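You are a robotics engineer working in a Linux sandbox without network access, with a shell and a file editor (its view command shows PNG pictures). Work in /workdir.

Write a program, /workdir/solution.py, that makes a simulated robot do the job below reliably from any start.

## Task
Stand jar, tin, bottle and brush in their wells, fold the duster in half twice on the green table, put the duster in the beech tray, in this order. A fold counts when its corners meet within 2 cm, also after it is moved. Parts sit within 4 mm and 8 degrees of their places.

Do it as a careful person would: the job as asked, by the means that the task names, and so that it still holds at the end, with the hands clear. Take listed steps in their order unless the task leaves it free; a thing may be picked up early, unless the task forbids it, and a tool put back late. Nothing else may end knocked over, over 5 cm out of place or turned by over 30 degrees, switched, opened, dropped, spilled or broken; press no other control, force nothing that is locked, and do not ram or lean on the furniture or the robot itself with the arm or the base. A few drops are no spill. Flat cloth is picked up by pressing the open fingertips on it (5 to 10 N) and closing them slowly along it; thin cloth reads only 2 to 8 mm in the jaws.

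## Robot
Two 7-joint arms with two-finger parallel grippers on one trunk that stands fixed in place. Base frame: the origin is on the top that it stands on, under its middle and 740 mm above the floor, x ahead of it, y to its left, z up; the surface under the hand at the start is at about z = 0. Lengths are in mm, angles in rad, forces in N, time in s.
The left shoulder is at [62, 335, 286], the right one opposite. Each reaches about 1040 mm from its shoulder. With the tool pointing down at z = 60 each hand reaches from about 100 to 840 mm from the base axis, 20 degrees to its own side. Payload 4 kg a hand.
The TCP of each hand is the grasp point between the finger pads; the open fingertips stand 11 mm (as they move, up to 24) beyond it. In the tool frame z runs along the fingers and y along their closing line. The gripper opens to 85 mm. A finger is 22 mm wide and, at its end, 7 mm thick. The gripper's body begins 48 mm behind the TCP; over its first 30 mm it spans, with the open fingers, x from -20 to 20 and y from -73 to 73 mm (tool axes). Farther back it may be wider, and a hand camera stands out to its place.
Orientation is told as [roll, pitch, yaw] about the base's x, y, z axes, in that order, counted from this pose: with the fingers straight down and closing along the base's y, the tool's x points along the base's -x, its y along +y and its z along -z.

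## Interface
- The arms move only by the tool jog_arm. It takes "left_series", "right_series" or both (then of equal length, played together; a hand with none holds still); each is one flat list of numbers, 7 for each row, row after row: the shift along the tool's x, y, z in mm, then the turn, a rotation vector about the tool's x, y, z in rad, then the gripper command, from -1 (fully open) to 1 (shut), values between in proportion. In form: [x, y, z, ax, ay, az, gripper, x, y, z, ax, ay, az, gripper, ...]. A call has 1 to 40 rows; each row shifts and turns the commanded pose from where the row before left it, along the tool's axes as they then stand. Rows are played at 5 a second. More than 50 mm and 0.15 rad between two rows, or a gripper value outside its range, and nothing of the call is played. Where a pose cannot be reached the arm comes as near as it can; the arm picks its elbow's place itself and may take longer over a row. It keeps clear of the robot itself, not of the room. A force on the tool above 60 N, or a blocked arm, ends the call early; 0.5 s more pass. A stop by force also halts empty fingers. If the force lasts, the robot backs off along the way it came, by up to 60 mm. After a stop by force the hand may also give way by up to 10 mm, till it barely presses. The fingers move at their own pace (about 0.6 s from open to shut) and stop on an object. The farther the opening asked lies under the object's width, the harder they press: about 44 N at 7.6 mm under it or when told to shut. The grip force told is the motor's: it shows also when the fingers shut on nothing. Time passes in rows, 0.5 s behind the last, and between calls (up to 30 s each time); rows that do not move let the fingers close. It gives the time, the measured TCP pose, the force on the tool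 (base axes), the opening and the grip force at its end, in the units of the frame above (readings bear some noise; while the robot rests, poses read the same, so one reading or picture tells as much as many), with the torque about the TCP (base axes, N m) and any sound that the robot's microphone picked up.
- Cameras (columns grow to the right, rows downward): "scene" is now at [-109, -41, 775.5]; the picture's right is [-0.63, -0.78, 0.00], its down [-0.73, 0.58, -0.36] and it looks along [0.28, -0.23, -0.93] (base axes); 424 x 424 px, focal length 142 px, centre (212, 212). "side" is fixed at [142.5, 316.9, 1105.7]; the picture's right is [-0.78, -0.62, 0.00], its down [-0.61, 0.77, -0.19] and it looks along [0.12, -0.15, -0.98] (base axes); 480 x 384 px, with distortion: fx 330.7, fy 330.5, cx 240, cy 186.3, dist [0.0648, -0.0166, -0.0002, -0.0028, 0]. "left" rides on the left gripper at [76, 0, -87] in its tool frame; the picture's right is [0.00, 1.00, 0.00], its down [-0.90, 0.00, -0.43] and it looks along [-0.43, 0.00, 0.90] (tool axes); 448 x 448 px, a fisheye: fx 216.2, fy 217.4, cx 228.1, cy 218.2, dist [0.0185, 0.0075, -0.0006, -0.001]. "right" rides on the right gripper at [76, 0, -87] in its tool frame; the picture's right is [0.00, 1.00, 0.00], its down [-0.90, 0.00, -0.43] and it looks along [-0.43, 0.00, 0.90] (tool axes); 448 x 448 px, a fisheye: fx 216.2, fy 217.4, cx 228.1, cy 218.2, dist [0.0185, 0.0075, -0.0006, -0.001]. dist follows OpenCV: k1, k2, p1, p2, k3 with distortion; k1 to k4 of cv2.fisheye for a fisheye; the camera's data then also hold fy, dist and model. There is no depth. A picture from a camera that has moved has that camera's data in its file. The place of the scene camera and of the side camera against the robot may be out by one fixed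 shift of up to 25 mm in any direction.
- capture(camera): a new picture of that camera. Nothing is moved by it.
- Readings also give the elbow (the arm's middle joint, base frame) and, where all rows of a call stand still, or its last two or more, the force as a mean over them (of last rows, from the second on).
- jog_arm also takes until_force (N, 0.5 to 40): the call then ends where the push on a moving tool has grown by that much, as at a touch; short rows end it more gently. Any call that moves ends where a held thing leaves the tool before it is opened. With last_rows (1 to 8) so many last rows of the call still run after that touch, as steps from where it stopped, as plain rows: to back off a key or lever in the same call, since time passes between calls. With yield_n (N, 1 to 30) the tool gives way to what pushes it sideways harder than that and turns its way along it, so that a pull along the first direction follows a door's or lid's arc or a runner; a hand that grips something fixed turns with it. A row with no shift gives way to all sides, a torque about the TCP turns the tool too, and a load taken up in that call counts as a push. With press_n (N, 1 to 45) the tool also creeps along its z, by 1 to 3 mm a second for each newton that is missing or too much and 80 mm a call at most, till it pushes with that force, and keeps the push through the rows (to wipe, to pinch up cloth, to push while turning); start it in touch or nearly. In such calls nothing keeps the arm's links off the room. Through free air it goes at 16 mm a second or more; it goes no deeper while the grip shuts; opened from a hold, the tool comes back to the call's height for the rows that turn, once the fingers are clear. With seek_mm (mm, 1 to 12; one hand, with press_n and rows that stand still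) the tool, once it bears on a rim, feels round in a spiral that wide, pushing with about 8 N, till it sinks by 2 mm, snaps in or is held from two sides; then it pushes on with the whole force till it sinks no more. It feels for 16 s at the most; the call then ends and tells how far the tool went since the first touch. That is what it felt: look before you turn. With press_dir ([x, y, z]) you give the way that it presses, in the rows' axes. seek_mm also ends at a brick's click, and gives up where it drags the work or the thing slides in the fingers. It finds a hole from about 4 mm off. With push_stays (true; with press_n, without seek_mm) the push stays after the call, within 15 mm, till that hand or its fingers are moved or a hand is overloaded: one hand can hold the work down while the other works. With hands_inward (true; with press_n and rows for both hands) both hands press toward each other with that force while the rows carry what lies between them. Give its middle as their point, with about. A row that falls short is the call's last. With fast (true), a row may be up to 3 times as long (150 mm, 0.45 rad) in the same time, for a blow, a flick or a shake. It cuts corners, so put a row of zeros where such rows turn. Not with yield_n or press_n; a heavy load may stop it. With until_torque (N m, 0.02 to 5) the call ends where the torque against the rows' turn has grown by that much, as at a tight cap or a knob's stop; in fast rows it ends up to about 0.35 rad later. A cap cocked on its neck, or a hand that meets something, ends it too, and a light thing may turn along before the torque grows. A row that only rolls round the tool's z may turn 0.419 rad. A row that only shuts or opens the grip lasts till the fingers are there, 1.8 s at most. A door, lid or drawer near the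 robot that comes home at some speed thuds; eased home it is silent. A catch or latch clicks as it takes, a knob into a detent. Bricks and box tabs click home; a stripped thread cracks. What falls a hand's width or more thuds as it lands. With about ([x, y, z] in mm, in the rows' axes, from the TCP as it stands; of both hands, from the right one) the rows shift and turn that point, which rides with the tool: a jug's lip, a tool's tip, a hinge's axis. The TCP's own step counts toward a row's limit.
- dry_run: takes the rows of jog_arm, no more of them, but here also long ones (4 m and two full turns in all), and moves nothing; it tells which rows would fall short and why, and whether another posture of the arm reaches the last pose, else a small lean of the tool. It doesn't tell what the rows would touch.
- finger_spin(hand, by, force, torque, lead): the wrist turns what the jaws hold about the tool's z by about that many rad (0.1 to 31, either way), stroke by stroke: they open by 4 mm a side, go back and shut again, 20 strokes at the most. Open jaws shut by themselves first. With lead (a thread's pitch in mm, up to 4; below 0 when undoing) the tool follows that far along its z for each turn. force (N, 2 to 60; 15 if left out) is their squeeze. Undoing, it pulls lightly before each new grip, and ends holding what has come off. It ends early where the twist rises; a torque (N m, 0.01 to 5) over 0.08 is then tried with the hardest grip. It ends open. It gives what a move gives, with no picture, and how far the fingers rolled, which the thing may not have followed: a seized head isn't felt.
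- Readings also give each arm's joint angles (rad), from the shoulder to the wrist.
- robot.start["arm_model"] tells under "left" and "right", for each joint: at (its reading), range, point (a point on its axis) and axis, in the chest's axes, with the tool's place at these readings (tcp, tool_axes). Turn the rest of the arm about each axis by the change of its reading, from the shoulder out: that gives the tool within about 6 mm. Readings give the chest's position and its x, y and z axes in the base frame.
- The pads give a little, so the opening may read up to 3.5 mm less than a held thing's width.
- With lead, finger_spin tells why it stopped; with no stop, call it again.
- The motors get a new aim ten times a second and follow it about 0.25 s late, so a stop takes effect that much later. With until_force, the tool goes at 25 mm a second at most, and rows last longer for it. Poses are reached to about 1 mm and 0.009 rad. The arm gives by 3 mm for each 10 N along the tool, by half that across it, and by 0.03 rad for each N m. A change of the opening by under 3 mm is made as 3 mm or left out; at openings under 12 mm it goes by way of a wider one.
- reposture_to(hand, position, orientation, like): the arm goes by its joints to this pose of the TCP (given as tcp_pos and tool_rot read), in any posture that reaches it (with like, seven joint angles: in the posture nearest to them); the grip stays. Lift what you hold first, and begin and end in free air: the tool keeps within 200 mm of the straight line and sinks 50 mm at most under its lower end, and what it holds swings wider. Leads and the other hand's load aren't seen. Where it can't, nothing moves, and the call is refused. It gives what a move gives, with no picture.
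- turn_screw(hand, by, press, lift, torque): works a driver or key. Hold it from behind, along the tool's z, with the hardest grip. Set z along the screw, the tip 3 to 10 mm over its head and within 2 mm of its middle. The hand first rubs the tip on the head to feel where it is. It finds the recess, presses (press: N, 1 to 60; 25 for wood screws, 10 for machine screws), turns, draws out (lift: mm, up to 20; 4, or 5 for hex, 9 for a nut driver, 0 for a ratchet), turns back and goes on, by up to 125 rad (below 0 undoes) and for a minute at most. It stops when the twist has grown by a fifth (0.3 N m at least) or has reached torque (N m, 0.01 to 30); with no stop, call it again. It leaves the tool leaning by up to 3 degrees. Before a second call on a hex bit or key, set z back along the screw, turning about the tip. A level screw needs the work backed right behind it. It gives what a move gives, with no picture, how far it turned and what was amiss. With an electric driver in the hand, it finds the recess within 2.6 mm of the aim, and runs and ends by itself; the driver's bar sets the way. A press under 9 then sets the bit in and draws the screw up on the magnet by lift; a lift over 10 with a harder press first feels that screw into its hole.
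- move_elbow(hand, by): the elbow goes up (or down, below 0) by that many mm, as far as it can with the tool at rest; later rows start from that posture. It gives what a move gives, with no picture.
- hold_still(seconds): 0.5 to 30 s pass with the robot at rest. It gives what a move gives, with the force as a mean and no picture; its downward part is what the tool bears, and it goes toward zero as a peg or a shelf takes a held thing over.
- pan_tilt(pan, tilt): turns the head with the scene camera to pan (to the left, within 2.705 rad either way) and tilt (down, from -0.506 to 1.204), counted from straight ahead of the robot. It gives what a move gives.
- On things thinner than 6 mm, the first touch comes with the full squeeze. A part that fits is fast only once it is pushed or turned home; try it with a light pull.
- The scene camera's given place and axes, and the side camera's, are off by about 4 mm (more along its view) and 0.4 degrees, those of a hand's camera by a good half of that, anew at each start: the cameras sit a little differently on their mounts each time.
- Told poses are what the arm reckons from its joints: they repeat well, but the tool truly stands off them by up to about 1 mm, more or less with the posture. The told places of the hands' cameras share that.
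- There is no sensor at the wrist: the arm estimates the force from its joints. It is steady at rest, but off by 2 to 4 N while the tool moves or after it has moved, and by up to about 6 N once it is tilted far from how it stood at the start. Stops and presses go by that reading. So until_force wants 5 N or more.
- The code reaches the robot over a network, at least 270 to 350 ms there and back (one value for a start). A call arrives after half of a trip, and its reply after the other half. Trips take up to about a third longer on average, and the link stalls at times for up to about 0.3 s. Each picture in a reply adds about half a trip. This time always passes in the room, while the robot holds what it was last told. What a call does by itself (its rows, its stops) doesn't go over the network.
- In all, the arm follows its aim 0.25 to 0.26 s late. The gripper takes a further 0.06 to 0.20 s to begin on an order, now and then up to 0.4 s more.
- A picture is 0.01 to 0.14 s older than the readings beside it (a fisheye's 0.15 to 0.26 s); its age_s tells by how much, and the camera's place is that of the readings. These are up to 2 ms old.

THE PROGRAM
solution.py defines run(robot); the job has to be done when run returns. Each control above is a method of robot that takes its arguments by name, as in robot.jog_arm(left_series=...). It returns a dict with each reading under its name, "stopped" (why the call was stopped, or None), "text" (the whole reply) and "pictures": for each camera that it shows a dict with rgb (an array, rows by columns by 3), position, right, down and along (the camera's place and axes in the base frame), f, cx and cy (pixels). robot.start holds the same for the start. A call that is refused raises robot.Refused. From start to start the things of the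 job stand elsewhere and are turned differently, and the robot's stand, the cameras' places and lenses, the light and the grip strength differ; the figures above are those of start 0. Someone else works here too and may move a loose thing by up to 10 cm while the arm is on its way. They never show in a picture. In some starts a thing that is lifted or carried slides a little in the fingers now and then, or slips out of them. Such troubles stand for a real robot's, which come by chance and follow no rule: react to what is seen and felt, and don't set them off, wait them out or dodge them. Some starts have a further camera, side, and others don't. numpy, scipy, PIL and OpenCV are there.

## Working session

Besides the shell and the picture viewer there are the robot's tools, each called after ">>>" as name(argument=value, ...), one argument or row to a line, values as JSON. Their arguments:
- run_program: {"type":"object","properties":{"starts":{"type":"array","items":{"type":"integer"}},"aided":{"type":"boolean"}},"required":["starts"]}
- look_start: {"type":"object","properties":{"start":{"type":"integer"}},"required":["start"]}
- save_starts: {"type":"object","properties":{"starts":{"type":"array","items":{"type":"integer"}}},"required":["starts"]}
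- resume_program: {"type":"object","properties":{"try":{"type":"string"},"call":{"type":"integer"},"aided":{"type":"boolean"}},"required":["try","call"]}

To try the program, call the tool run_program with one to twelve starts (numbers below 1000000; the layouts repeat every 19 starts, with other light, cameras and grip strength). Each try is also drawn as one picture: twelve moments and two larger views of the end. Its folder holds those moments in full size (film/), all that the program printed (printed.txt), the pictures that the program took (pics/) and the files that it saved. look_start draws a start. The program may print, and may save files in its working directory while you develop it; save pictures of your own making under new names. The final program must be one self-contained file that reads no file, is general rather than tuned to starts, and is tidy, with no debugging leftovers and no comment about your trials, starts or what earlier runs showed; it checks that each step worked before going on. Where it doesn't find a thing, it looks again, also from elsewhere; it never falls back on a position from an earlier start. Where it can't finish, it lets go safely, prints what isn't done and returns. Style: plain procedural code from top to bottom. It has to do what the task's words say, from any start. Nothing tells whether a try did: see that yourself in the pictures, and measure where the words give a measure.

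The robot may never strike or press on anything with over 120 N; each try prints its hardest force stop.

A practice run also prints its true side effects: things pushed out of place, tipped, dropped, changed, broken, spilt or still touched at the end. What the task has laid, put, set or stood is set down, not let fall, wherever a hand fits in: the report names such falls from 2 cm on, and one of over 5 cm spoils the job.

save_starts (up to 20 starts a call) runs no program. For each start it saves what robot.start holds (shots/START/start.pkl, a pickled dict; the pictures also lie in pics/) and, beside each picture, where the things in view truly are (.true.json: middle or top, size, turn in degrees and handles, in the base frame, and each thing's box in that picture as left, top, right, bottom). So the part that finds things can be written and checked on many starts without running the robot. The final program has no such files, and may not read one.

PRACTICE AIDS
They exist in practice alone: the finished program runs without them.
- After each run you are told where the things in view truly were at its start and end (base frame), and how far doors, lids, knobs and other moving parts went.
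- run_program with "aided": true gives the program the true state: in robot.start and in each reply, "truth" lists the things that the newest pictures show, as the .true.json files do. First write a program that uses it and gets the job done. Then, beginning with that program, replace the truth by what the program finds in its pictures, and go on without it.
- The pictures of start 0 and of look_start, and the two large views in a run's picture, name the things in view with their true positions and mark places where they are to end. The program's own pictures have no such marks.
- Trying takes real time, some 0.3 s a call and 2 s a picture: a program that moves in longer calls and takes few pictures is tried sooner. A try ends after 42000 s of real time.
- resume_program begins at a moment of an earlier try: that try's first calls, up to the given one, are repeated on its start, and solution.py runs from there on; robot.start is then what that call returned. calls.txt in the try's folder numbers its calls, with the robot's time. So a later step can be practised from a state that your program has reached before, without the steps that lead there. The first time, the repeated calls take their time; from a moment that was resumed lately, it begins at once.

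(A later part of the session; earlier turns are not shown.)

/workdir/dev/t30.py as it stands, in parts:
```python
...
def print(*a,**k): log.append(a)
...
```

```bash
cd /workdir; cat src/a_geometry.py src/c_motion.py
```

```text
"""Stand four things in their wells, fold the duster twice and lay it in the tray.

Lengths are in mm, angles in rad, places in the robot's base frame.
A pose is a pair: the TCP and the matrix of the tool's axes.
"""
import itertools
import math

import cv2
import numpy as np
from scipy import ndimage
from scipy.optimize import least_squares, minimize
from scipy.sparse import csr_matrix
from scipy.sparse.csgraph import dijkstra
from scipy.spatial import cKDTree
from scipy.spatial.transform import Rotation

HANDS = ("left", "right")
OTHER = {"left": "right", "right": "left"}
SIDE = {"left": 1, "right": -1}
UP = np.array([0.0, 0.0, 1.0])
TOOL_DOWN = np.diag([-1.0, 1.0, -1.0])

# The robot: shoulders, the lengths of upper arm, forearm and hand, and balls (x, y, z, radius) that cover the head's mast.
SHOULDER = {"left": np.array([60.0, 330.0, 286.0]), "right": np.array([60.0, -330.0, 286.0])}
UPPER_ARM, FOREARM, HAND = 420.8, 314.3, 309.5
MAST = np.array([[0, 0, 20, 54], [45, 0, 90, 42], [0, 0, 80, 48], [-55, 0, 90, 42], [-110, 0, 100, 48], [-100, 0, 750, 80]]
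                + [[8 - 0.19 * z, 0, z, 32] for z in range(140, 700, 40)])
CAMERA_AT = np.array([76.0, 0.0, -87.0])
NO_LOAD = np.zeros((0, 3))

# What the program knows while it runs: the robot's state and the things that it has found.
arm = {}
scene = {}


class Trouble(Exception):
    """A step did not work."""


# ---------------------------------------------------------------- geometry

def norm(v):
    return np.linalg.norm(v, axis=-1)


def unit(v):
    v = np.asarray(v, float)
    return v / (norm(v)[..., None] + 1e-12)


def at_height(p, z=0.0):
    """The points p, set to the height z."""
    p = np.asarray(p, float)
    return np.concatenate([p[..., :2], np.zeros_like(p[..., :1]) + np.asarray(z)[..., None]], -1)


def heading(angle):
    """The level unit vector at this angle from the base's x."""
    return np.stack([np.cos(angle), np.sin(angle), np.zeros_like(angle, float)], -1)


def angle_of(v):
    return np.arctan2(v[..., 1], v[..., 0])


def across(v):
    """v turned a quarter turn to the left."""
    return np.cross(UP, v)


def wrap(angle):
    return (angle + np.pi) % (2 * np.pi) - np.pi


def turn(vector):
    """The matrices of these rotation vectors."""
    vector = np.asarray(vector, float)
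    return Rotation.from_rotvec(vector.reshape(-1, 3)).as_matrix().reshape(vector.shape + (3,))


def turn_between(a, b):
    """The rotation vector, in a's axes, that takes the axes a to the axes b."""
    return Rotation.from_matrix(a.T @ b).as_rotvec()


def tool_axes(facing, lean=(0.0, 0.0, 0.0)):
    """Tool axes with the camera toward the angle `facing` and the wrist leaning along the level vector `lean`."""
    x = heading(np.asarray(facing, float))
    upright = np.stack([x, -across(x), np.zeros_like(x) - UP], -1)
    return turn(across(np.asarray(lean, float))) @ upright


def tip_length(opening):
    """How far the fingertips stand beyond the TCP."""
    return 24.0 - 13.0 * (opening / 85.0) ** 2.3


def tip_pose(tips, axes, opening=0.0):
    """The pose that brings the point between the fingertips to `tips`."""
    return tips - axes[..., 2] * tip_length(opening), axes


def box_distance(points, box):
    """The level distance of points from a box (middle, angle, length, width); below 0 inside."""
    middle, angle, length, width = box
    offset = np.asarray(points)[..., :2] - middle[:2]
    along = np.abs(offset @ heading(angle)[:2]) - length / 2
    beside = np.abs(offset @ across(heading(angle))[:2]) - width / 2
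    return np.hypot(np.maximum(along, 0), np.maximum(beside, 0)) + np.minimum(np.maximum(along, beside), 0)


# ---------------------------------------------------------------- motion

def note(reply):
    """Keep the readings of a reply."""
    arm["readings"] = reply
    for hand in HANDS:
        axes = Rotation.from_euler("xyz", reply[hand + "_tool_rot"]).as_matrix() @ TOOL_DOWN
        arm[hand, "pose"] = np.array(reply[hand + "_tcp_pos"], float), axes
    return reply


def pose_of(hand):
    return arm[hand, "pose"]


def aim_of(hand):
    """The pose from which the next row counts: it differs from the true one while the hand presses."""
    return arm.get((hand, "aim"), pose_of(hand))


def opening_of(hand):
    return arm["readings"][hand + "_opening"]


def shifted(pose, shift):
    return pose[0] + shift, pose[1]


def rows_along(paths, openings, step):
    """Cut the hands' paths into rows of equal number."""
    rows = {hand: [] for hand in paths}
    now = {hand: aim_of(hand) + (arm[hand, "opening"],) for hand in paths}
    for index in range(len(next(iter(paths.values())))):
        goal = {hand: tuple(paths[hand][index]) + (openings[hand][index],) for hand in paths}
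        turns = {hand: turn_between(now[hand][1], goal[hand][1]) for hand in paths}
        count = max(max(1, math.ceil(norm(goal[hand][0] - now[hand][0]) / step), math.ceil(norm(turns[hand]) / 0.14))
                    for hand in paths)
        for hand in paths:
            for part in range(count):
                axes = now[hand][1] @ turn(turns[hand] * part / count)
                opening = now[hand][2] + (goal[hand][2] - now[hand][2]) * (part + 1) / count
                rows[hand].append([*((goal[hand][0] - now[hand][0]) / count @ axes), *(turns[hand] / count),
                                   np.clip(1 - opening / 42.5, -1, 1)])
        now = goal
    return rows


def jog(paths, openings=None, step=45.0, pressing=False, **options):
    """Take the hands through their lists of poses together. Tells whether they got to the end."""
    if openings is None:
        openings = {hand: [arm[hand, "opening"]] * len(paths[hand]) for hand in paths}
    rows = rows_along(paths, openings, step)
    arrived = True
    for first in range(0, len(next(iter(rows.values()))), 40):
        series = {hand + "_series": [float(v) for row in rows[hand][first:first + 40] for v in row] for hand in rows}
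        reply = note(arm["robot"].jog_arm(**series, **options))
        for hand in rows:
            arm[hand, "opening"] = 42.5 * (1 - series[hand + "_series"][-1])
            arm.pop((hand, "aim"), None)
        if reply["stopped"] or "out of reach" in reply["text"]:
            arrived = False
            break
    if arrived and pressing:
        for hand in paths:
            arm[hand, "aim"] = tuple(paths[hand][-1])
    return arrived


def move(hand, *poses, opening=None, **options):
    """Take one hand through these poses in straight lines."""
    opening = arm[hand, "opening"] if opening is None else opening
    arm[hand, "opening"] = opening
    return jog({hand: poses}, **options)


def set_opening(hand, opening, rows=1):
    """Open or shut a hand where it stands."""
    return move(hand, *[aim_of(hand)] * rows, opening=opening)


def to_polar(hand, pose):
    """A pose as seen from the arm's foot: bearing, radius, height, lean outward and sideways, spin."""
    offset = at_height(pose[0] - SHOULDER[hand])
    bearing, lean = angle_of(offset), lean_of(pose[1])
    return np.array([bearing, norm(offset), pose[0][2], lean @ heading(bearing), lean @ across(heading(bearing)),
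                     wrap(facing_of(pose[1]) - bearing)])


def from_polar(hand, polar):
    bearing, radius, height, outward, sideways, spin = np.moveaxis(np.asarray(polar, float), -1, 0)
    way = heading(bearing)
    lean = way * outward[..., None] + across(way) * sideways[..., None]
    return at_height(SHOULDER[hand] + way * radius[..., None], height), tool_axes(bearing + spin, lean)


def polar_ends(hand, goal):
    """The present pose and the goal in polar terms, with the spins counted as the wrist joint counts them."""
    start, end = to_polar(hand, aim_of(hand)), to_polar(hand, goal)
    present = -SIDE[hand] * arm["readings"][hand + "_joint angles"][6]
    start[5] = present + wrap(start[5] - present)
    wrist_bearing = angle_of(elbow_and_wrist(hand, goal)[1] - SHOULDER[hand])
    wanted = wrap(facing_of(goal[1]) - wrist_bearing)
    end[5] = wanted + wrap(end[5] - wanted)
    return start, end


def polar_path(hand, stations):
    """Poses along curves round the arm's foot through these polar stations."""
    polars = []
    for a, b in zip(stations, stations[1:]):
        positions, axes = from_polar(hand, np.linspace(a, b, 11))
        length = max(norm(np.diff(positions, axis=0)).max() / 44,
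                     max(norm(turn_between(p, q)) for p, q in zip(axes, axes[1:])) / 0.135)
        polars += list(np.linspace(a, b, 1 + max(1, math.ceil(10 * length)))[1:])
    return from_polar(hand, np.array(polars))


def way_to(hand, goal, opening, lowest):
    """Poses along a low way to the goal that keeps the hand clear of everything, and what it holds over the table."""
    start, end = polar_ends(hand, goal)
    hull = np.concatenate([hand_hull(arm[hand, "opening"] if opening is None else opening), arm[hand, "load"]])
    holding_something = len(arm[hand, "load"]) > 0 or arm[hand, "opening"] < 1
    ways = []
    for floor in (lowest, lowest + 25, lowest + 50, lowest + 80, lowest + 120):
        first, last = (np.r_[s[:2], max(s[2], floor), s[3:]] for s in (start, end))
        for radius, rise in ((None, 0), (300, 0), (400, 0), (520, 0), (300, 120), (400, 120), (520, 120)):
            between = [first + (last - first) * s for s in (0.2, 0.8) if radius]
            stations = [first, *(np.r_[s[0], radius, s[2] + rise, s[3:]] for s in between), last]
            path = polar_path(hand, [first] + stations)
            points = in_base(path, hull)
            cost = np.max(strain(hand, path) + tight(room_gap(hand, path), 15, 60)
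                          + tight(arm_gap(hand, path, pose_of(OTHER[hand])), 25, 80)
                          + 3 * tight(np.minimum(things_gap(points), points[..., 2].min(-1)), 5, 16)
                          + holding_something * np.minimum(tight(-box_distance(path[0], scene["table"]), 0, 60), 1))
            ways.append((max(cost, 0.4) + 0.2 * bool(radius) + floor / 1000, stations))
            if cost < 0.4:
                break
    stations = min(ways, key=lambda way: way[0])[1]
    return zip(*polar_path(hand, [start] + [s for s in stations if norm(s - start) > 0 and norm(s - end) > 0] + [end]))


def travel(hand, goal, opening=None, lowest=150.0, step=45.0):
    """Swing a hand to a pose. If a joint is at its end, sort the joints out and go on."""
    for attempt in range(3):
        if attempt or wrist_is_flipped(hand):
            sort_joints(hand)
        if move(hand, *way_to(hand, goal, opening, lowest), opening=opening, step=step):
            raise_elbow(hand, 130)
            return
        if arm["readings"]["stopped"]:
            break
    arm[hand, "missed"].append(goal)
    raise Trouble(f"the {hand} hand did not get there: {arm['readings']['stopped'] or 'out of reach'}")


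def wrist_is_flipped(hand):
    twist, bend = arm["readings"][hand + "_joint angles"][4:6]
    return abs(twist) > 2.1 and bend < -0.3


def sort_joints(hand):
    """Bring the arm back to its usual posture, at a high pose with the wrist nearly straight, where that takes little room."""
    present = to_polar(hand, pose_of(hand))
    polars = np.array([[present[0] + swing, radius, 300, -lean, 0, np.clip(present[5], -1, 1)]
                       for swing in (0, -0.4, 0.4, -0.8, 0.8) for radius in range(380, 601, 20) for lean in np.arange(0.3, 1.2, 0.05)])
    poses = from_polar(hand, polars)
    costs = (strain(hand, poses) + tight(room_gap(hand, poses), 60, 150) + 4 * np.abs(joint_angles(hand, poses)[:, 5] - 0.25)
             + tight(arm_gap(hand, poses, pose_of(OTHER[hand])), 60, 150) + 0.2 * np.abs(polars[:, 0] - present[0]))
    pose = from_polar(hand, polars[np.argmin(costs)])
    move(hand, *way_to(hand, pose, None, 250.0))
    print("sort", hand, arm["readings"][hand + "_joint angles"])  # DEBUG
    reposture(hand, pose)
    print("sorted", hand, arm["readings"][hand + "_joint angles"])  # DEBUG


def raise_elbow(hand, slack):
    """Bring the elbow back up if it has swung aside by more than `slack`."""
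    stray = elbow_and_wrist(hand, pose_of(hand))[0] - arm["readings"][hand + "_elbow"]
    if norm(stray) > slack and stray[2] > 6:
        note(arm["robot"].move_elbow(hand=hand, by=float(stray[2])))


def reposture(hand, goal):
    """Go to a pose in free air by the joints, ending with the elbow up."""
    angles = Rotation.from_matrix(goal[1] @ TOOL_DOWN).as_euler("xyz")
    try:
        note(arm["robot"].reposture_to(hand=hand, position=goal[0].tolist(), orientation=angles.tolist(),
                                       like=joint_angles(hand, goal).tolist()))
    except arm["robot"].Refused as refusal:
        raise Trouble(f"the {hand} hand cannot get there: {refusal}") from refusal
    arm.pop((hand, "aim"), None)


def choose_parks():
    """Give each arm a high pose on its own side that is out of the other's way."""
    scene["park"] = {}
    for hand in HANDS:
        bearings = SIDE[hand] * np.arange(1.6, -0.1, -0.1)
        poses = from_polar(hand, [[bearing, 300, 330, 0, 0, 0] for bearing in bearings])
        gaps = room_gap(hand, poses)
        best = int(np.argmax(gaps >= min(100, gaps.max())))
        scene["park"][hand] = poses[0][best], poses[1][best]


def park(hand):
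    if norm(pose_of(hand)[0] - scene["park"][hand][0]) > 20:
        travel(hand, scene["park"][hand])
        raise_elbow(hand, 70)


def go(hand, goal, **options):
    """Travel to a pose with the other arm parked."""
    park(OTHER[hand])
    travel(hand, goal, **options)
```

```bash
cd /workdir; cat src/f_items.py; sed -n 1,60p src/b_model.py | head -5; grep -n "^def " src/b_model.py src/d_vision.py src/e_survey.py; sed -n '/^def look_at/,$p' src/d_vision.py; sed -n '/^def survey/,$p' src/e_survey.py
```

```text
# ---------------------------------------------------------------- jar, tin, bottle and brush

UPRIGHT = turn(np.arange(24)[:, None] * np.pi / 12 * UP)
CARRYING_STEP = 15.0


def look_at_holder(hand, spin=None):
    """Look straight down on the holder and fit it. Gives the view, the middle of its top and its angle."""
    for _ in range(3):
        middle = at_height(scene["solids"]["holder"][0][0], HOLDER_TOP)
        view = look_at(middle, 240, [hand], spin=spin)
        contrast, found, angle = fit_holder(view, rise=True)
        print("holder", round(contrast, 2), (found - middle).round(1))  # DEBUG
        if contrast > 0.9 and abs(found[2] - HOLDER_TOP) < 12:
            move_holder(found, angle)
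            return view, found, angle
        find_holder([view], middle, 270)
    raise Trouble("the holder cannot be made out")


def calibrate(hand):
    """Find how the hand's camera sits on its mount, from two opposite views of the holder."""
    if (hand, "mount") in scene:
        return
    looks = [look_at_holder(hand, spin) for spin in (-1.4, 1.4)]
    terms = [np.c_[view["tool"], -np.eye(3, 2)] for view, _, _ in looks] + [0.05 * np.eye(3, 5)]
    targets = [UP * HOLDER_TOP - found for _, found, _ in looks] + [np.zeros(3)]
    solution = np.linalg.lstsq(np.concatenate(terms), np.concatenate(targets), rcond=None)[0]
    print("mount", hand, solution.round(1))  # DEBUG
    if norm(solution[:3]) > 12:
        raise Trouble("the two views of the holder do not agree")
    scene[hand, "mount"] = solution[:3]
    move_holder(solution[3:], looks[0][2] + wrap(looks[1][2] - looks[0][2]) / 2)


def item_hull(name, grip):
    """Points round the thing in the tool's frame, when it is held with this grip."""
    points = [circle_edges(UP * z, UP, RADIUS[name])[::3, 0] for z in (0, HEIGHT[name] / 2, HEIGHT[name])]
    return (np.concatenate(points) - grip[0]) @ grip[1]


def lying_frames(axes, sign):
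    """The frames of a lying thing: x up or down, z toward its top."""
    return np.stack([sign * UP + 0 * axes, sign * np.cross(axes, UP), axes], -1)


def grips_of(name, leans):
    """Ways to take the thing as it is: the tool's pose in the thing's own frame, the frames it may count in, a cost."""
    axis, radius = scene[name][1], RADIUS[name]
    if axis[2] > 0.5:
        return [(tip_pose(UP * (27 + 11 * abs(pitch)), tool_axes(0.0, (pitch, 0, 0)), 2 * radius), UPRIGHT, 2 * abs(pitch))
                for pitch in (0.0, -0.2, 0.2, -0.4, 0.4)]
    return [(tip_pose(np.array([-sign * (radius - spare - 11 * math.sin(abs(lean))), 0, 0.43 * HEIGHT[name]]),
                      tool_axes(0.0, (sign * (np.pi / 2 - lean), 0, 0)), 2 * radius),
             lying_frames(axis[None], sign), 0.3 * abs(lean - np.mean(leans)) + (spare - 3) / 10)
            for sign in (-1, 1) for lean in leans for spare in (3, 8, 11) if spare + 5 * abs(lean) < radius]


def grip_pose(foot, frames, grip):
    return foot + frames @ grip[0], frames @ grip[1]


def grip_cost(hand, name, poses, opening):
    """How hard it is to stand at these poses round the thing with the fingers this far open."""
    points = in_base(poses, hand_hull(opening))
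    spin = wrap(facing_of(poses[1]) - angle_of(poses[0] - SHOULDER[hand]))
    return (pose_cost(hand, poses) + tight(things_gap(points, (name, "board", "holder")), 3, 16) + 0.02 * spin ** 2
            + tight(things_gap(points, set(scene["solids"]) - {"board", "holder"}), 0.5, 3)
            + tight(points[..., 16:, 2].min(-1), 5, 15))


def free_spots(name):
    """Places on the felt with room round them, from which a hand can take the thing on to its well."""
    spots = grid(scene[name][0], 400, 40).reshape(-1, 3)
    spots = spots[(things_gap(spots[:, None], (name,)) > 80) & (ground(spots) == 0)
                  & (box_distance(spots, scene["table"]) < -90) & (feet_gap(spots) > 110)]
    costs = []
    for hand in HANDS:
        ends = np.concatenate([spots, well_of(name)[None]]) + UP * 50
        cost = pose_cost(hand, (ends, tool_axes(angle_of(ends - SHOULDER[hand]))))
        costs.append(cost[:-1] + cost[-1])
    costs = np.min(costs, 0) + norm(spots - scene[name][0]) / 1500
    return [(spots[index], costs[index]) for index in np.argsort(costs)[:25]]


def plan_move(name, hands, goals, lying=False):
    """The easiest way to take the thing and stand or lay it on one of the goals (place, cost)."""
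    best = {"cost": np.inf}
    for hand in hands:
        for grip, frames, extra in grips_of(name, np.arange(-0.4, 0.41, 0.2) if lying else np.arange(0.4, 1.11, 0.1)):
            takes = grip_pose(scene[name][0], frames, grip)
            take_costs = grip_cost(hand, name, takes, 2 * RADIUS[name] + 22) + extra + 0.1 * ((hand, "mount") not in scene)
            take = np.argmin(take_costs)
            for place, place_cost in goals:
                if take_costs[take] + place_cost >= best["cost"]:
                    break
                foot, ends = place, UPRIGHT
                if lying:
                    axis = across(unit(at_height(place - SHOULDER[hand]))) * SIDE[hand]
                    foot, ends = lying_foot(name, place, axis), lying_frames(axis[None], frames[0, 2, 0])
                put_costs = grip_cost(hand, name, grip_pose(foot, ends, grip), 2 * RADIUS[name] + 14)
                if take_costs[take] + place_cost + put_costs.min() < best["cost"]:
                    best = dict(cost=take_costs[take] + place_cost + put_costs.min(), hand=hand, grip=grip, foot=foot,
                                take=(takes[0][take], takes[1][take]), frame=ends[np.argmin(put_costs)])
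    return best


def well_cost(name):
    """How hard the standing thing's well is to get at, with the best hand and grip."""
    return min(extra + grip_cost(hand, name, grip_pose(well_of(name), frames, grip), 2 * RADIUS[name] + 14).min()
               for hand in HANDS for grip, frames, extra in grips_of(name, ()))


def plan_for(name, hands=HANDS):
    """Into the well if that can be done; else upright onto the felt; else laid so that it can be set upright next."""
    standing = scene[name][1][2] > 0.5
    plans = [dict(plan_move(name, hands, [(well_of(name), 0.0)]), to_well=True)] if standing else []
    if not standing or plans[0]["cost"] > 1:
        detour = 1 + well_cost(name) if standing else 0
        plans.append(plan_move(name, hands, [(spot, cost + detour) for spot, cost in free_spots(name)]))
    if not standing and plans[0]["cost"] > 1.2:
        plans.append(plan_move(name, hands, [(spot, cost + 1) for spot, cost in free_spots(name)], lying=True))
    return min(plans, key=lambda option: option["cost"])


def nudge_item(name, hand):
    """Push a lying thing along its axis, with shut fingers, until there is room round it."""
    foot, axis = scene[name]
    middle, options = foot + axis * HEIGHT[name] / 2, []
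    for way, aside, length in itertools.product((axis, -axis), (-5, 0, 5), range(30, 181, 15)):
        first = at_height(middle - way * (HEIGHT[name] / 2 + 18) + across(way) * aside, BOARD_TOP + 4)
        tips = first + way * np.linspace(0, length + 18, 10)[:, None]
        end = middle + way * (length + np.linspace(-0.5, 0.5, 5)[:, None] * HEIGHT[name])
        room = min(things_gap(at_height(end, HOLDER_TOP / 2), (name,)), feet_gap(end).min() - 60, -box_distance(end, scene["table"]).max())
        for quarter in range(4):
            poses = tip_pose(tips, tool_axes(np.full(len(tips), angle_of(way) + quarter * np.pi / 2)), 8.0)
            cost = grip_cost(hand, name, poses, 8.0).max() + tight(room - RADIUS[name], 15, 30) + length / 300 + abs(aside) / 50
            options.append((cost, list(zip(*poses))))
    cost, poses = min(options, key=lambda option: option[0])
    print("nudge", name, round(cost, 2), poses[0][0].round(), poses[-1][0].round())  # DEBUG
    if cost > 4 or axis[2] > 0.5:
        raise Trouble(f"no hand can get at the {name}")
    go(hand, shifted(poses[0], UP * 90), opening=8.0)
    if move(hand, poses[0], until_force=8):
        move(hand, poses[-1], until_force=8)
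    move(hand, shifted(pose_of(hand), UP * 110))
    scene["surveyed"] = False


def look_at_item(name, hand):
    """Look straight down on the thing and note exactly where it is."""
    foot, axis = scene[name]
    middle = foot + axis * HEIGHT[name] / 2
    view = look_at(at_height(middle, scene["solids"][name][1]), 210, [hand])
    score = find_item(name, scene[name, "views"] + [view], middle, 24)
    contrast, foot, axis = fit_item(name, view)
    print("top", name, round(score, 2), round(contrast, 2), (foot + axis * HEIGHT[name] / 2).round(1), axis.round(2))  # DEBUG
    if contrast < 0.4:
        raise Trouble(f"the {name} is not where it was")
    keep_item(name, foot, axis)


def pick_item(name, plan):
    """Take the thing, after a last look at it from between the fingers."""
    hand, take, width = plan["hand"], plan["take"], 2 * RADIUS[name]
    standing = scene[name][1][2] > 0.5
    go(hand, shifted(take, -take[1][:, 2] * (HEIGHT[name] - 10 if standing else 60)), opening=min(width + 36, 85.0))
    view = capture(hand)
    contrast, foot, axis = fit_item(name, view)
    score = item_scores(name, [view], foot[None], axis)[0]
    print("near", name, round(score, 2), round(contrast, 2), (foot - scene[name][0]).round(1))  # DEBUG
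    if contrast + score < (1.1 if standing else 0.7) or norm(np.cross(foot - scene[name][0], axis)) > 6.5:
        raise Trouble(f"the {name} is not where it was")
    if not move(hand, take, opening=width + 22, until_force=8):
        if norm(pose_of(hand)[0] - take[0]) > 7:
            raise Trouble(f"the fingers met something on their way to the {name}")
        move(hand, shifted(pose_of(hand), UP * 2))
    set_opening(hand, width - 8, 3)
    print("held", name, opening_of(hand), arm["readings"][hand + "_finger_force"])  # DEBUG
    if abs(opening_of(hand) - width + 1) > 4:
        raise Trouble(f"the {name} is not in the fingers")
    arm[hand, "load"] = item_hull(name, plan["grip"])
    del scene["solids"][name], scene[name]


def check_hold(name, hand):
    if opening_of(hand) < 2 * RADIUS[name] - 5.5:
        raise Trouble(f"the {name} has slipped out of the fingers")


def foot_height(plan):
    """How high the foot of the held thing is."""
    position, axes = pose_of(plan["hand"])
    return (position - axes @ plan["grip"][1].T @ plan["grip"][0])[2]


def release_item(name, hand, foot, axis):
    """Let go of the thing and rise clear of it."""
    set_opening(hand, 2 * RADIUS[name] + 14, 2)
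    arm[hand, "load"] = NO_LOAD
    keep_item(name, foot, axis)
    move(hand, shifted(pose_of(hand), UP * HEIGHT[name]))


def set_on_felt(name, plan):
    hand, put = plan["hand"], grip_pose(plan["foot"], plan["frame"], plan["grip"])
    go(hand, shifted(put, UP * 25), lowest=put[0][2] + 25, step=CARRYING_STEP)
    check_hold(name, hand)
    move(hand, shifted(put, -UP * 6), until_force=5)
    print("stood", round(foot_height(plan), 1))  # DEBUG
    release_item(name, hand, plan["foot"], plan["frame"][:, 2])


def stand_in_well(name, plan):
    """Lower the held thing into its well, feeling for the well if it meets the rim."""
    hand = plan["hand"]
    for attempt in range(4):
        before = scene["solids"]["holder"][0][0]
        confirmed = attempt > 0 and norm((look_at_holder(hand)[1] - before)[:2]) < 4
        frames = turn(UP * scene["solids"]["holder"][0][1]) @ UPRIGHT
        puts = grip_pose(well_of(name), frames, plan["grip"])
        inward = unit(at_height(scene["solids"]["holder"][0][0] - well_of(name)))
        frame = frames[np.argmin(grip_cost(hand, name, puts, 2 * RADIUS[name] + 14) - 0.15 * frames[..., 0] @ inward)]
        over = shifted(grip_pose(well_of(name), frame, plan["grip"]), UP * 42)
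        go(hand, over, lowest=over[0][2], step=CARRYING_STEP)
        check_hold(name, hand)
        contrast, middle, _ = fit_holder(capture(hand), 4.0)
        shift = norm((middle - scene["solids"]["holder"][0][0])[:2])
        print("over", name, round(contrast, 2), (middle - scene["solids"]["holder"][0][0]).round(1))  # DEBUG
        if (contrast < 0.6 or shift > 3) and not confirmed:
            continue
        move(hand, shifted(over, -UP * 48), until_force=7)
        height = foot_height(plan)
        print("down", round(height, 1), arm["readings"][hand + "_contact_force"])  # DEBUG
        if height > HOLDER_TOP - 5:
            move(hand, *[pose_of(hand)] * 3, press_n=10, seek_mm=5, press_dir=(-UP @ pose_of(hand)[1]).tolist())
            print("seek", round(foot_height(plan), 1), arm["readings"][hand + "_contact_force"])  # DEBUG
        elif height > WELL_FLOOR + 2:
            move(hand, shifted(pose_of(hand), UP * (WELL_FLOOR - 4 - height)), until_force=10)
        check_hold(name, hand)
        if foot_height(plan) < max(HOLDER_TOP - 10, height - 12):
            release_item(name, hand, well_of(name), UP)
            return
        move(hand, over)
    raise Trouble(f"the {name} does not go into its well")


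def check_well(name, hand):
    """Look whether the thing stands in its well."""
    view = look_at_holder(hand)[0]
    contrast, foot, _ = fit_item(name, view)
    print("well", name, round(contrast, 2), (foot - well_of(name)).round(1))  # DEBUG
    if contrast < 0.4 or norm(foot - well_of(name)) > 6.5:
        del scene[name]
        raise Trouble(f"the {name} is not seen in its well")


def move_item(name):
    """Take the thing one step on: into its well, upright onto the felt, or out of a tight place."""
    hand = plan_for(name)["hand"]
    calibrate(hand)
    look_at_item(name, hand)
    plan = plan_for(name, [hand])
    print("plan", name, hand, round(plan["cost"], 2), plan.get("to_well"), lean_of(plan["take"][1]).round(2))  # DEBUG
    if plan["cost"] > 4:
        nudge_item(name, hand)
    elif plan.get("to_well"):
        pick_item(name, plan)
        stand_in_well(name, plan)
        check_well(name, hand)
    else:
        pick_item(name, plan)
        set_on_felt(name, plan)
        scene[name, "views"] = [look_at(scene["solids"][name][0][0], 280, [hand], slant=0.55)]


def free_hands():
    """Set down what the hands hold, open them and lift them clear."""
    for hand in HANDS:
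        if arm[hand, "opening"] < 50 and opening_of(hand) > 0.5:
            if len(arm[hand, "load"]) and opening_of(hand) > arm[hand, "opening"] + 2.5:
                points = in_base(pose_of(hand), np.concatenate([arm[hand, "load"], hand_hull(60)]))
                shifts = grid((0, 0), 160, 20).reshape(-1, 3)
                lowered = points - UP * points[:, 2].min() + shifts[:, None]
                clear = (things_gap(lowered) > 10) & (box_distance(lowered[:, 0], scene["table"]) < -50)
                move(hand, shifted(pose_of(hand), UP * max(0, 110 - points[:, 2].min())))
                move(hand, shifted(pose_of(hand), shifts[np.argmin(norm(shifts) + 1000 * ~clear)]))
            move(hand, shifted(pose_of(hand), -UP * max(pose_of(hand)[0][2] - 24, 0)), until_force=6)
        arm[hand, "load"] = NO_LOAD
        if arm[hand, "opening"] < 85:
            set_opening(hand, min(opening_of(hand) + 20, 85.0), 2)
        if pose_of(hand)[0][2] < 150:
            move(hand, (at_height(pose_of(hand)[0], 160), pose_of(hand)[1]))


def stand_in_wells():
    """Stand the four things in their wells, in their order."""
    failures = 0
    for _ in range(24):
        try:
            if not scene.get("surveyed"):
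                survey()
                scene["surveyed"] = True
            waiting = [name for name in BANDS if not in_well(name)]
            if not waiting:
                return
            move_item(waiting[0])
        except Trouble as trouble:
            failures, scene["surveyed"] = failures + 1, False
            print(f"Looking again: {trouble}.")
            free_hands()
            if failures > 8:
                break
    raise Trouble("not all four things could be stood in their wells")


# ---------------------------------------------------------------- the arms' shape and reach

def elbow_and_wrist(hand, pose):
src/b_model.py:5:def elbow_and_wrist(hand, pose):
src/b_model.py:16:def joint_angles(hand, pose):
src/b_model.py:35:def strain(hand, pose):
src/b_model.py:49:def lean_of(axes):
src/b_model.py:55:def facing_of(axes):
src/b_model.py:61:def arm_balls(hand, pose):
src/b_model.py:75:def in_base(pose, points):
src/b_model.py:80:def distances(these, those):
src/b_model.py:86:def ball_gaps(hand, pose, other_pose):
src/b_model.py:93:def arm_gap(hand, pose, other_pose):
src/b_model.py:98:def room_gap(hand, pose):
src/b_model.py:110:def feet_gap(points):
src/b_model.py:115:def hand_hull(opening):
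src/b_model.py:129:def things_gap(points, leave_out=()):
src/b_model.py:142:def tight(gap, least, ample):
src/b_model.py:147:def missed_cost(hand, pose):
src/b_model.py:153:def pose_cost(hand, pose):
src/d_vision.py:9:def project(view, points):
src/d_vision.py:21:def sample(image, pixels):
src/d_vision.py:30:def make_view(picture, camera):
src/d_vision.py:65:def balance_colours(view):
src/d_vision.py:78:def capture(camera):
src/d_vision.py:82:def above(value, limit, softness):
src/d_vision.py:87:def colours_of(rgb):
src/d_vision.py:103:def look_at(target, distance, hands=HANDS, slant=0.0, side=None, spin=None):
src/d_vision.py:131:def grid(middle, half, step, z=0.0):
src/d_vision.py:137:def seen_from_above(views, points, *colours, spread=0):
src/d_vision.py:148:def inside(along, beside, length, width, step=4.0):
src/d_vision.py:154:def best_match(maps, points, areas, reach, angles, allowed=True):
src/d_vision.py:170:def circle_edges(middle, axis, radius):
src/d_vision.py:178:def box_edges(box, z):
src/d_vision.py:188:def snap(view, edges, pivot, reach, swing=0.0, rise=False):
src/e_survey.py:21:def find_table(views, angles):
src/e_survey.py:32:def keep_box(name, match, size, height, least):
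src/e_survey.py:39:def move_holder(middle, angle):
src/e_survey.py:47:def find_holder(views, middle, half):
src/e_survey.py:64:def find_board(views, middle, half):
src/e_survey.py:76:def find_tray(views, middle, half):
src/e_survey.py:90:def largest_part(mask):
src/e_survey.py:95:def find_duster(views, middle, half):
src/e_survey.py:106:def well_of(name):
src/e_survey.py:111:def fit_holder(view, reach=8.0, rise=False):
src/e_survey.py:120:def ground(points, margin=0.0):
src/e_survey.py:126:def lying_foot(name, middles, axis):
src/e_survey.py:132:def in_well(name):
src/e_survey.py:136:def keep_item(name, foot, axis):
src/e_survey.py:144:def item_scores(name, views, feet, axis):
src/e_survey.py:174:def find_item(name, views, middle, half):
src/e_survey.py:198:def fit_item(name, view, reach=8.0):
src/e_survey.py:217:def sweep_table():
src/e_survey.py:230:def survey():
src/e_survey.py:248:def begin(robot):
def look_at(target, distance, hands=HANDS, slant=0.0, side=None, spin=None):
    """Take a picture with a hand's camera this far from the target.

    As nearly as the arm can, it looks down at this slant, from this side, with the hand spun this far.
    """
    facings, leans, sides = (a.ravel() for a in np.meshgrid(np.arange(20) * np.pi / 10, [0.0, 0.1, 0.2, 0.35, 0.55, 0.75],
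                                                            np.arange(12) * np.pi / 6))
    best = None
    for hand in hands:
        bearing = angle_of(target - SHOULDER[hand])
        axes = tool_axes(bearing + facings, leans[:, None] * heading(bearing + sides))
        poses = target - axes[..., 2] * distance - axes @ CAMERA_AT, axes
        points, spins = in_base(poses, np.concatenate([hand_hull(85), arm[hand, "load"]])), wrap(facings)
        costs = (3 * pose_cost(hand, poses) + np.abs(leans - slant)
                 + tight(np.minimum(things_gap(points), points[..., 2].min(-1)), 15, 30)
                 + 0.03 * np.abs(spins - to_polar(hand, pose_of(hand))[5]) + norm(poses[0] - pose_of(hand)[0]) / 5000
                 + (0.1 * spins ** 2 if spin is None else 0.5 * np.abs(spins - spin))
                 + (0 if side is None else 0.2 * np.abs(wrap(bearing + sides - side))))
        index = np.argmin(costs)
        if best is None or costs[index] < best[0]:
            best = costs[index], hand, (poses[0][index], axes[index])
    cost, hand, pose = best
    if cost > 4:
        raise Trouble("no camera can be brought there")
    go(hand, pose, opening=None if len(arm[hand, "load"]) else 85.0)
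    return capture(hand)


def grid(middle, half, step, z=0.0):
    """Points of a level square; the first index runs along x, the second along y."""
    steps = np.arange(-half, half + step / 2, step)
    return at_height(np.stack(np.meshgrid(middle[0] + steps, middle[1] + steps, indexing="ij"), -1), z)


def seen_from_above(views, points, *colours, spread=0):
    """How surely these points show each colour, as a mean over the views that see them; 0 where none does."""
    total, weights = 0.0, 0.0
    for view in views:
        pixels, way = project(view, points), points - view["position"]
        weight = sample(view["free"], pixels) * (view["f"] * unit(way)[..., 2] / norm(way)) ** 4
        images = [ndimage.maximum_filter(view[colour], 1 + 2 * spread) for colour in colours]
        total, weights = total + np.array([sample(image, pixels) for image in images]) * weight, weights + weight
    return total / (weights + 1e-6)


def inside(along, beside, length, width, step=4.0):
    """1 inside a rectangle and 0 outside it, with a soft edge."""
    return (np.clip((length / 2 - np.abs(along)) / step + 0.5, 0, 1)
            * np.clip((width / 2 - np.abs(beside)) / step + 0.5, 0, 1))


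def best_match(maps, points, areas, reach, angles, allowed=True):
    """Slide and turn a pattern, one area for each map, to where the maps' means over the areas are greatest."""
    step = points[1, 0, 0] - points[0, 0, 0]
    offsets = grid((0, 0), step * math.ceil(reach / step), step)
    best = (-np.inf, None, None)
    for angle in angles:
        kernels = areas(offsets @ heading(angle), offsets @ across(heading(angle)))
        score = sum(cv2.filter2D(values.astype(np.float32), -1, (kernel / kernel.sum()).astype(np.float32),
                                 borderType=cv2.BORDER_CONSTANT) for values, kernel in zip(maps, kernels)) / len(maps)
        score = np.where(allowed, score, -1)
        index = np.unravel_index(np.argmax(score), score.shape)
        if score[index] > best[0]:
            best = float(score[index]), points[index], float(angle)
    return best


def circle_edges(middle, axis, radius):
    """Points round a circle, and its direction at each."""
    first = unit(np.cross(axis, [0.3, 0.5, 0.8]))
    angles = np.linspace(0, 2 * np.pi, int(1.5 * radius) + 8, endpoint=False)[:, None]
    spokes = np.cos(angles) * first + np.sin(angles) * np.cross(axis, first)
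    return np.stack([middle + radius * spokes, np.cross(axis, spokes)], 1)


def box_edges(box, z):
    """Points round a level rectangle, and its direction at each."""
    middle, angle, length, width = box
    edges = []
    for quarter, (long, wide) in enumerate([(length, width), (width, length)] * 2):
        way = heading(angle + quarter * np.pi / 2)
        edges += [(at_height(middle, z) + way * s + across(way) * wide / 2, way) for s in np.arange(2 - long / 2, long / 2, 4)]
    return np.array(edges)


def snap(view, edges, pivot, reach, swing=0.0, rise=False):
    """Shift a thing's edges, and turn them about the pivot, until they lie on steps of colour.

    Gives the mean contrast across the edges, the shift and the turn.
    """
    edges = edges[sample(view["free"], project(view, edges[:, 0])) > 0.9]
    if len(edges) < 12:
        return 0.0, np.zeros(3), 0.0
    rays = edges[:, 0] - view["position"]
    sideways = unit(np.cross(edges[:, 1], rays)) * norm(rays)[:, None] / view["f"]
    sides = edges[:, 0] - pivot + np.array([sideways, -sideways])
    image = cv2.GaussianBlur(np.sqrt(view["rgb"]), (0, 0), 0.6)

    def contrast(shifts, angle):
        values = sample(image, project(view, sides @ turn(UP * angle).T + pivot + shifts[:, None, None]))
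        return np.log1p(norm(values[:, 0] - values[:, 1])).mean(-1)

    shifts = grid((0, 0), reach, 1.0).reshape(-1, 3)
    angles = np.linspace(-swing, swing, 1 + 2 * math.ceil(swing * norm(sides).max() / 2))
    table = np.array([contrast(shifts, angle) for angle in angles])
    row, column = np.unravel_index(np.argmax(table), table.shape)
    start, scale = np.r_[shifts[column], angles[row]], np.array([1, 1, 2.0 * rise, 0.01 * (swing > 0)])
    fit = minimize(lambda p: -contrast((start + p * scale)[None, :3], start[3] + p[3] * scale[3])[0], np.zeros(4),
                   method="Nelder-Mead", options=dict(initial_simplex=np.eye(5, 4), xatol=0.03, fatol=1e-4))
    found = start + fit.x * scale
    return -fit.fun, found[:3], found[3]
def survey():
    """Find everything on the table."""
    views = sweep_table()
    find_table(views, scene["table"][1] + np.radians(np.arange(-3, 3.1, 0.75)))
    middle = scene["table"][0]
    for find in (find_holder, find_board, find_tray, find_duster):
        find(views, middle, 750)
    board = scene["solids"]["board"][0][0]
    for hand in HANDS[::-1]:
        views.append(look_at(board + UP * 30, 320, slant=0.55, side=angle_of(SHOULDER[hand] - board)))
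    loose = [name for name in ("tin", "brush", "jar", "bottle") if not in_well(name)]
    for name in loose:
        scene.pop(name, None)
    for name in loose:
        find_item(name, views, middle, 750)
        scene[name, "views"] = views


def begin(robot):
    """Take in the state at the start and bring both arms to their parks."""
    arm.clear()
    scene.clear()
    arm["robot"], scene["solids"] = robot, {}
    note(robot.start)
    for hand in HANDS:
        arm[hand, "opening"], arm[hand, "load"], arm[hand, "missed"] = 85.0, NO_LOAD, []
    views = [make_view(picture, camera) for camera, picture in robot.start["pictures"].items() if camera != "side"]
    find_table(views, np.radians(np.arange(0, 180, 1.5)))
    choose_parks()
    for hand in sorted(HANDS, key=lambda h: -SIDE[h] * pose_of(h)[0][1]):
        reposture(hand, scene["park"][hand])
```

```bash
cd /workdir; for d in runs/129_*; do grep -B4 "has not caught" $d/log.txt | grep -v "^--" | cut -c1-170 | grep -E "^(pair|hang|pressed|lifted)" | tr '\n' ' ' | sed 's/pair/\npair/g; s/hang/\nhang/g' | sed 's/->.*pressed/pressed/' ; done | head -50; echo; cat runs/130*/printed.txt | head -20
```

```text
pair 3.12 272 [[575.0, 220.0, 0.0], [368.0, 44.0, 0.0]] pressed {'left': -1.0, 'right': -1.0} [6.0, 8.3] lifted [0.0, 2.3] 
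pair 1.67 192 [[282.0, 460.0, 0.0], [322.0, 272.0, 0.0]] pressed {'left': -1.0, 'right': -1.0} [10.0, 5.7] lifted [2.1, 0.0] 
pair 1.98 152 [[338.0, 137.0, 0.0], [485.0, 100.0, 0.0]] pressed {'left': np.float64(3.7522511535122476), 'right': np.float64(0.7930748559614713)} [5.6, 6.9] lifted [0.0, 2.3] 
pair 1.99 330 [[306.0, 146.0, 0.0], [490.0, 78.0, 0.0]] pressed {'left': np.float64(4.240713772019767), 'right': np.float64(1.7407137720197667)} [3.2, 2.5] lifted [0.0, 0.0] 
pair 0.97 200 [[466.0, -139.0, 0.0], [334.0, -288.0, 0.0]] pressed {'left': -1.0, 'right': -1.0} [5.9, 10.3] lifted [0.0, 2.4] 
hang left -0.11 [191. 789.   0.] pressed {'left': -1.0} [10.7] lifted [0.0] 
pair 1.57 180 [[383.0, -174.0, 0.0], [392.0, -344.0, 0.0]] pressed {'left': -1.0, 'right': -1.0} [6.2, 6.9] lifted [0.0, 4.8] 
pair 1.17 330 [[250.0, -60.0, 0.0], [371.0, -301.0, 0.0]] pressed {'left': -1.0, 'right': -1.0} [9.3, 6.4] lifted [1.3, 0.0] 
pair 1.82 330 [[387.0, -85.0, 0.0], [542.0, -221.0, 0.0]] pressed {'left': -1.0, 'right': -1.0} [9.4, 4.3] lifted [1.9, 0.0] 
pair 4.05 330 [[175.0, 553.0, 0.0], [255.0, 449.0, 0.0]] pressed {'left': -1.0, 'right': -1.0} [12.6, 2.0] lifted [3.1, 0.0] 
pair 3.24 330 [[184.0, 624.0, 0.0], [251.0, 444.0, 0.0]] pressed {'left': -1.0, 'right': -1.0} [14.1, 5.5] lifted [4.0, 0.0] 
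pair 3.82 330 [[248.0, 570.0, 0.0], [248.0, 439.0, 0.0]] pressed {'left': -1.0, 'right': -1.0} [11.0, 3.3] lifted [0.0, 2.3] 
pair 1.07 330 [[251.0, -238.0, 0.0], [170.0, -510.0, 0.0]] pressed {'left': -1.0, 'right': -1.0} [7.3, 11.0] lifted [11.1, 0.0] 
pair 2.34 330 [[312.0, -205.0, 0.0], [381.0, -379.0, 0.0]] pressed {'left': np.float64(2.140713772019769), 'right': np.float64(0.6407137720197689)} [1.9, 0.8] lifted [2.1, 0.0] 
pair 1.97 330 [[353.0, -153.0, 0.0], [331.0, -374.0, 0.0]] pressed {'left': -1.0, 'right': -1.0} [9.4, 8.3] lifted [2.3, 0.0] 
pair 2.39 192 [[340.0, -79.0, 0.0], [354.0, -270.0, 0.0]] pressed {'left': -1.0, 'right': -1.0} [8.6, 9.1] lifted [0.0, 2.0] 
pair 3.91 132 [[273.0, -76.0, 0.0], [249.0, -206.0, 0.0]] pressed {'left': -1.0, 'right': -1.0} [4.3, 10.7] lifted [0.0, 1.9] 
pair 1.65 330 [[308.0, -172.0, 0.0], [365.0, -403.0, 0.0]] pressed {'left': -1.0, 'right': -1.0} [9.2, 8.0] lifted [2.4, 0.0] 
pair 1.93 184 [[453.0, -58.0, 0.0], [269.0, -48.0, 0.0]] pressed {'left': -1.0, 'right': -1.0} [6.1, 7.8] lifted [0.0, 2.4] 
pair 2.42 140 [[305.0, 341.0, 0.0], [192.0, 258.0, 0.0]] pressed {'left': -1.0, 'right': -1.0} [10.5, 8.3] lifted [1.6, 0.0] 
! variant {}
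! quarter 0.2 left lean 0.30 [0.2 1.  0. ] (3,2,z9) (-1,5,z2) (-1,-4,z1) (-1,-3,z12) 13
! gathered [6.2, 8.1] (-134,78,-19) (-133,73,-27) (-126,80,-28) (-127,78,-17) 13 5.1
! hang (-39,58,-140) (-26,66,-141) (-17,81,-138) (-41,50,-137) 39 3.9
! there (-34,51,-141) (-23,56,-143) (-16,72,-140) (-35,39,-138) 38 3.6
! mid (-83,92,-102) (-79,90,-107) (-72,99,-104) (-84,82,-101) 21 3.6
! laid (-130,94,-1) (-130,93,-4) (-123,97,-1) (-130,85,-1) 14 3.9
! end A0.25 (2,-0,z15) (1,2,z12) (1,-7,z15) (-4,6,z15) 14
```

```bash
cd /workdir; cat > dev/pstat.py <<'E'
import glob,re,sys,collections
R=collections.defaultdict(list)
for d in sorted(glob.glob('/workdir/runs/12[4-9]_*')):
    try: L=open(d+'/log.txt').read().split('\n')
    except: continue
    kind=None
    for i,l in enumerate(L):
        if l.startswith('sight'): area=float(l.split('area')[1].split()[0])
        if l.startswith('pair'): kind='P'+('330' if l.split()[2]=='330' else 'fold' if int(l.split()[2])>260 else '2' if L[i-1].startswith('second') or area>0.43 and 'second' in ' '.join(L[i-3:i]) else 'edge')
        if l.startswith('hang'): kind='hang'
        if l.startswith('pressed') and kind:
            m=re.match(r"pressed (\{.*\}) (\[.*\])",l); lev=eval(m[1].replace('np.float64','')); F=eval(m[2])
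            j=i+1
            while j<len(L) and not L[j].startswith('lifted'): j+=1
            if j==len(L): continue
            o=eval(L[j][7:])
            for (h,v),f,oo in zip(lev.items(),F,o): R[kind].append((round(float(v),1),f,oo,area))
            kind=None
import numpy as np
for k,v in R.items():
    v=np.array(v); miss=v[:,2]<=0.5
    print(k,len(v),'miss',miss.sum(),'F hit',np.percentile(v[~miss,1],[10,50,90]).round(1))
    print('   ',[tuple(x) for x in v[miss].round(2).tolist()])
E
python3 dev/pstat.py
```

```text
Pedge 266 miss 10 F hit [ 4.2  7.5 10.4]
    [(-1.0, 5.8, 0.0, 0.48), (-1.0, 10.0, 0.0, 0.53), (-1.0, 5.7, 0.0, 0.54), (3.8, 5.6, 0.0, 0.26), (-1.0, 5.9, 0.0, 0.44), (-1.0, 6.2, 0.0, 0.43), (-1.0, 8.6, 0.0, 0.51), (-1.0, 4.3, 0.0, 0.42), (-1.0, 6.1, 0.0, 0.9), (-1.0, 8.3, 0.0, 0.86)]
hang 51 miss 1 F hit [ 4.2  9.7 13. ]
    [(-1.0, 10.7, 0.0, 0.24)]
P330 144 miss 20 F hit [ 4.3  8.  10.9]
    [(-1.0, 7.4, 0.0, 0.44), (-1.0, 8.6, 0.0, 0.44), (-1.0, 9.9, 0.0, 0.29), (-1.0, 6.4, 0.0, 0.29), (-1.0, 6.7, 0.3, 0.23), (-1.0, 13.6, 0.0, 0.25), (-1.0, 7.0, 0.0, 0.34), (-1.0, 7.0, 0.0, 0.29), (-1.0, 4.3, 0.0, 0.28), (4.2, 3.2, 0.0, 0.28), (1.7, 2.5, 0.0, 0.28), (-1.0, 6.4, 0.0, 0.43), (-1.0, 4.3, 0.0, 0.46), (-1.0, 2.0, 0.0, 0.26), (-1.0, 5.5, 0.0, 0.28), (-1.0, 11.0, 0.0, 0.27), (-1.0, 11.0, 0.0, 0.42), (0.6, 0.8, 0.0, 0.35), (-1.0, 8.3, 0.0, 0.35), (-1.0, 8.0, 0.0, 0.33)]
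Pfold 84 miss 1 F hit [4.6 7.  9.5]
    [(-1.0, 6.0, 0.0, 0.93)]
P2 42 miss 3 F hit [ 2.7  7.8 10.8]
    [(-2.0, 11.0, 0.0, 0.5), (-2.0, 13.3, 0.0, 0.51), (-2.0, 13.2, 0.0, 0.52)]
```

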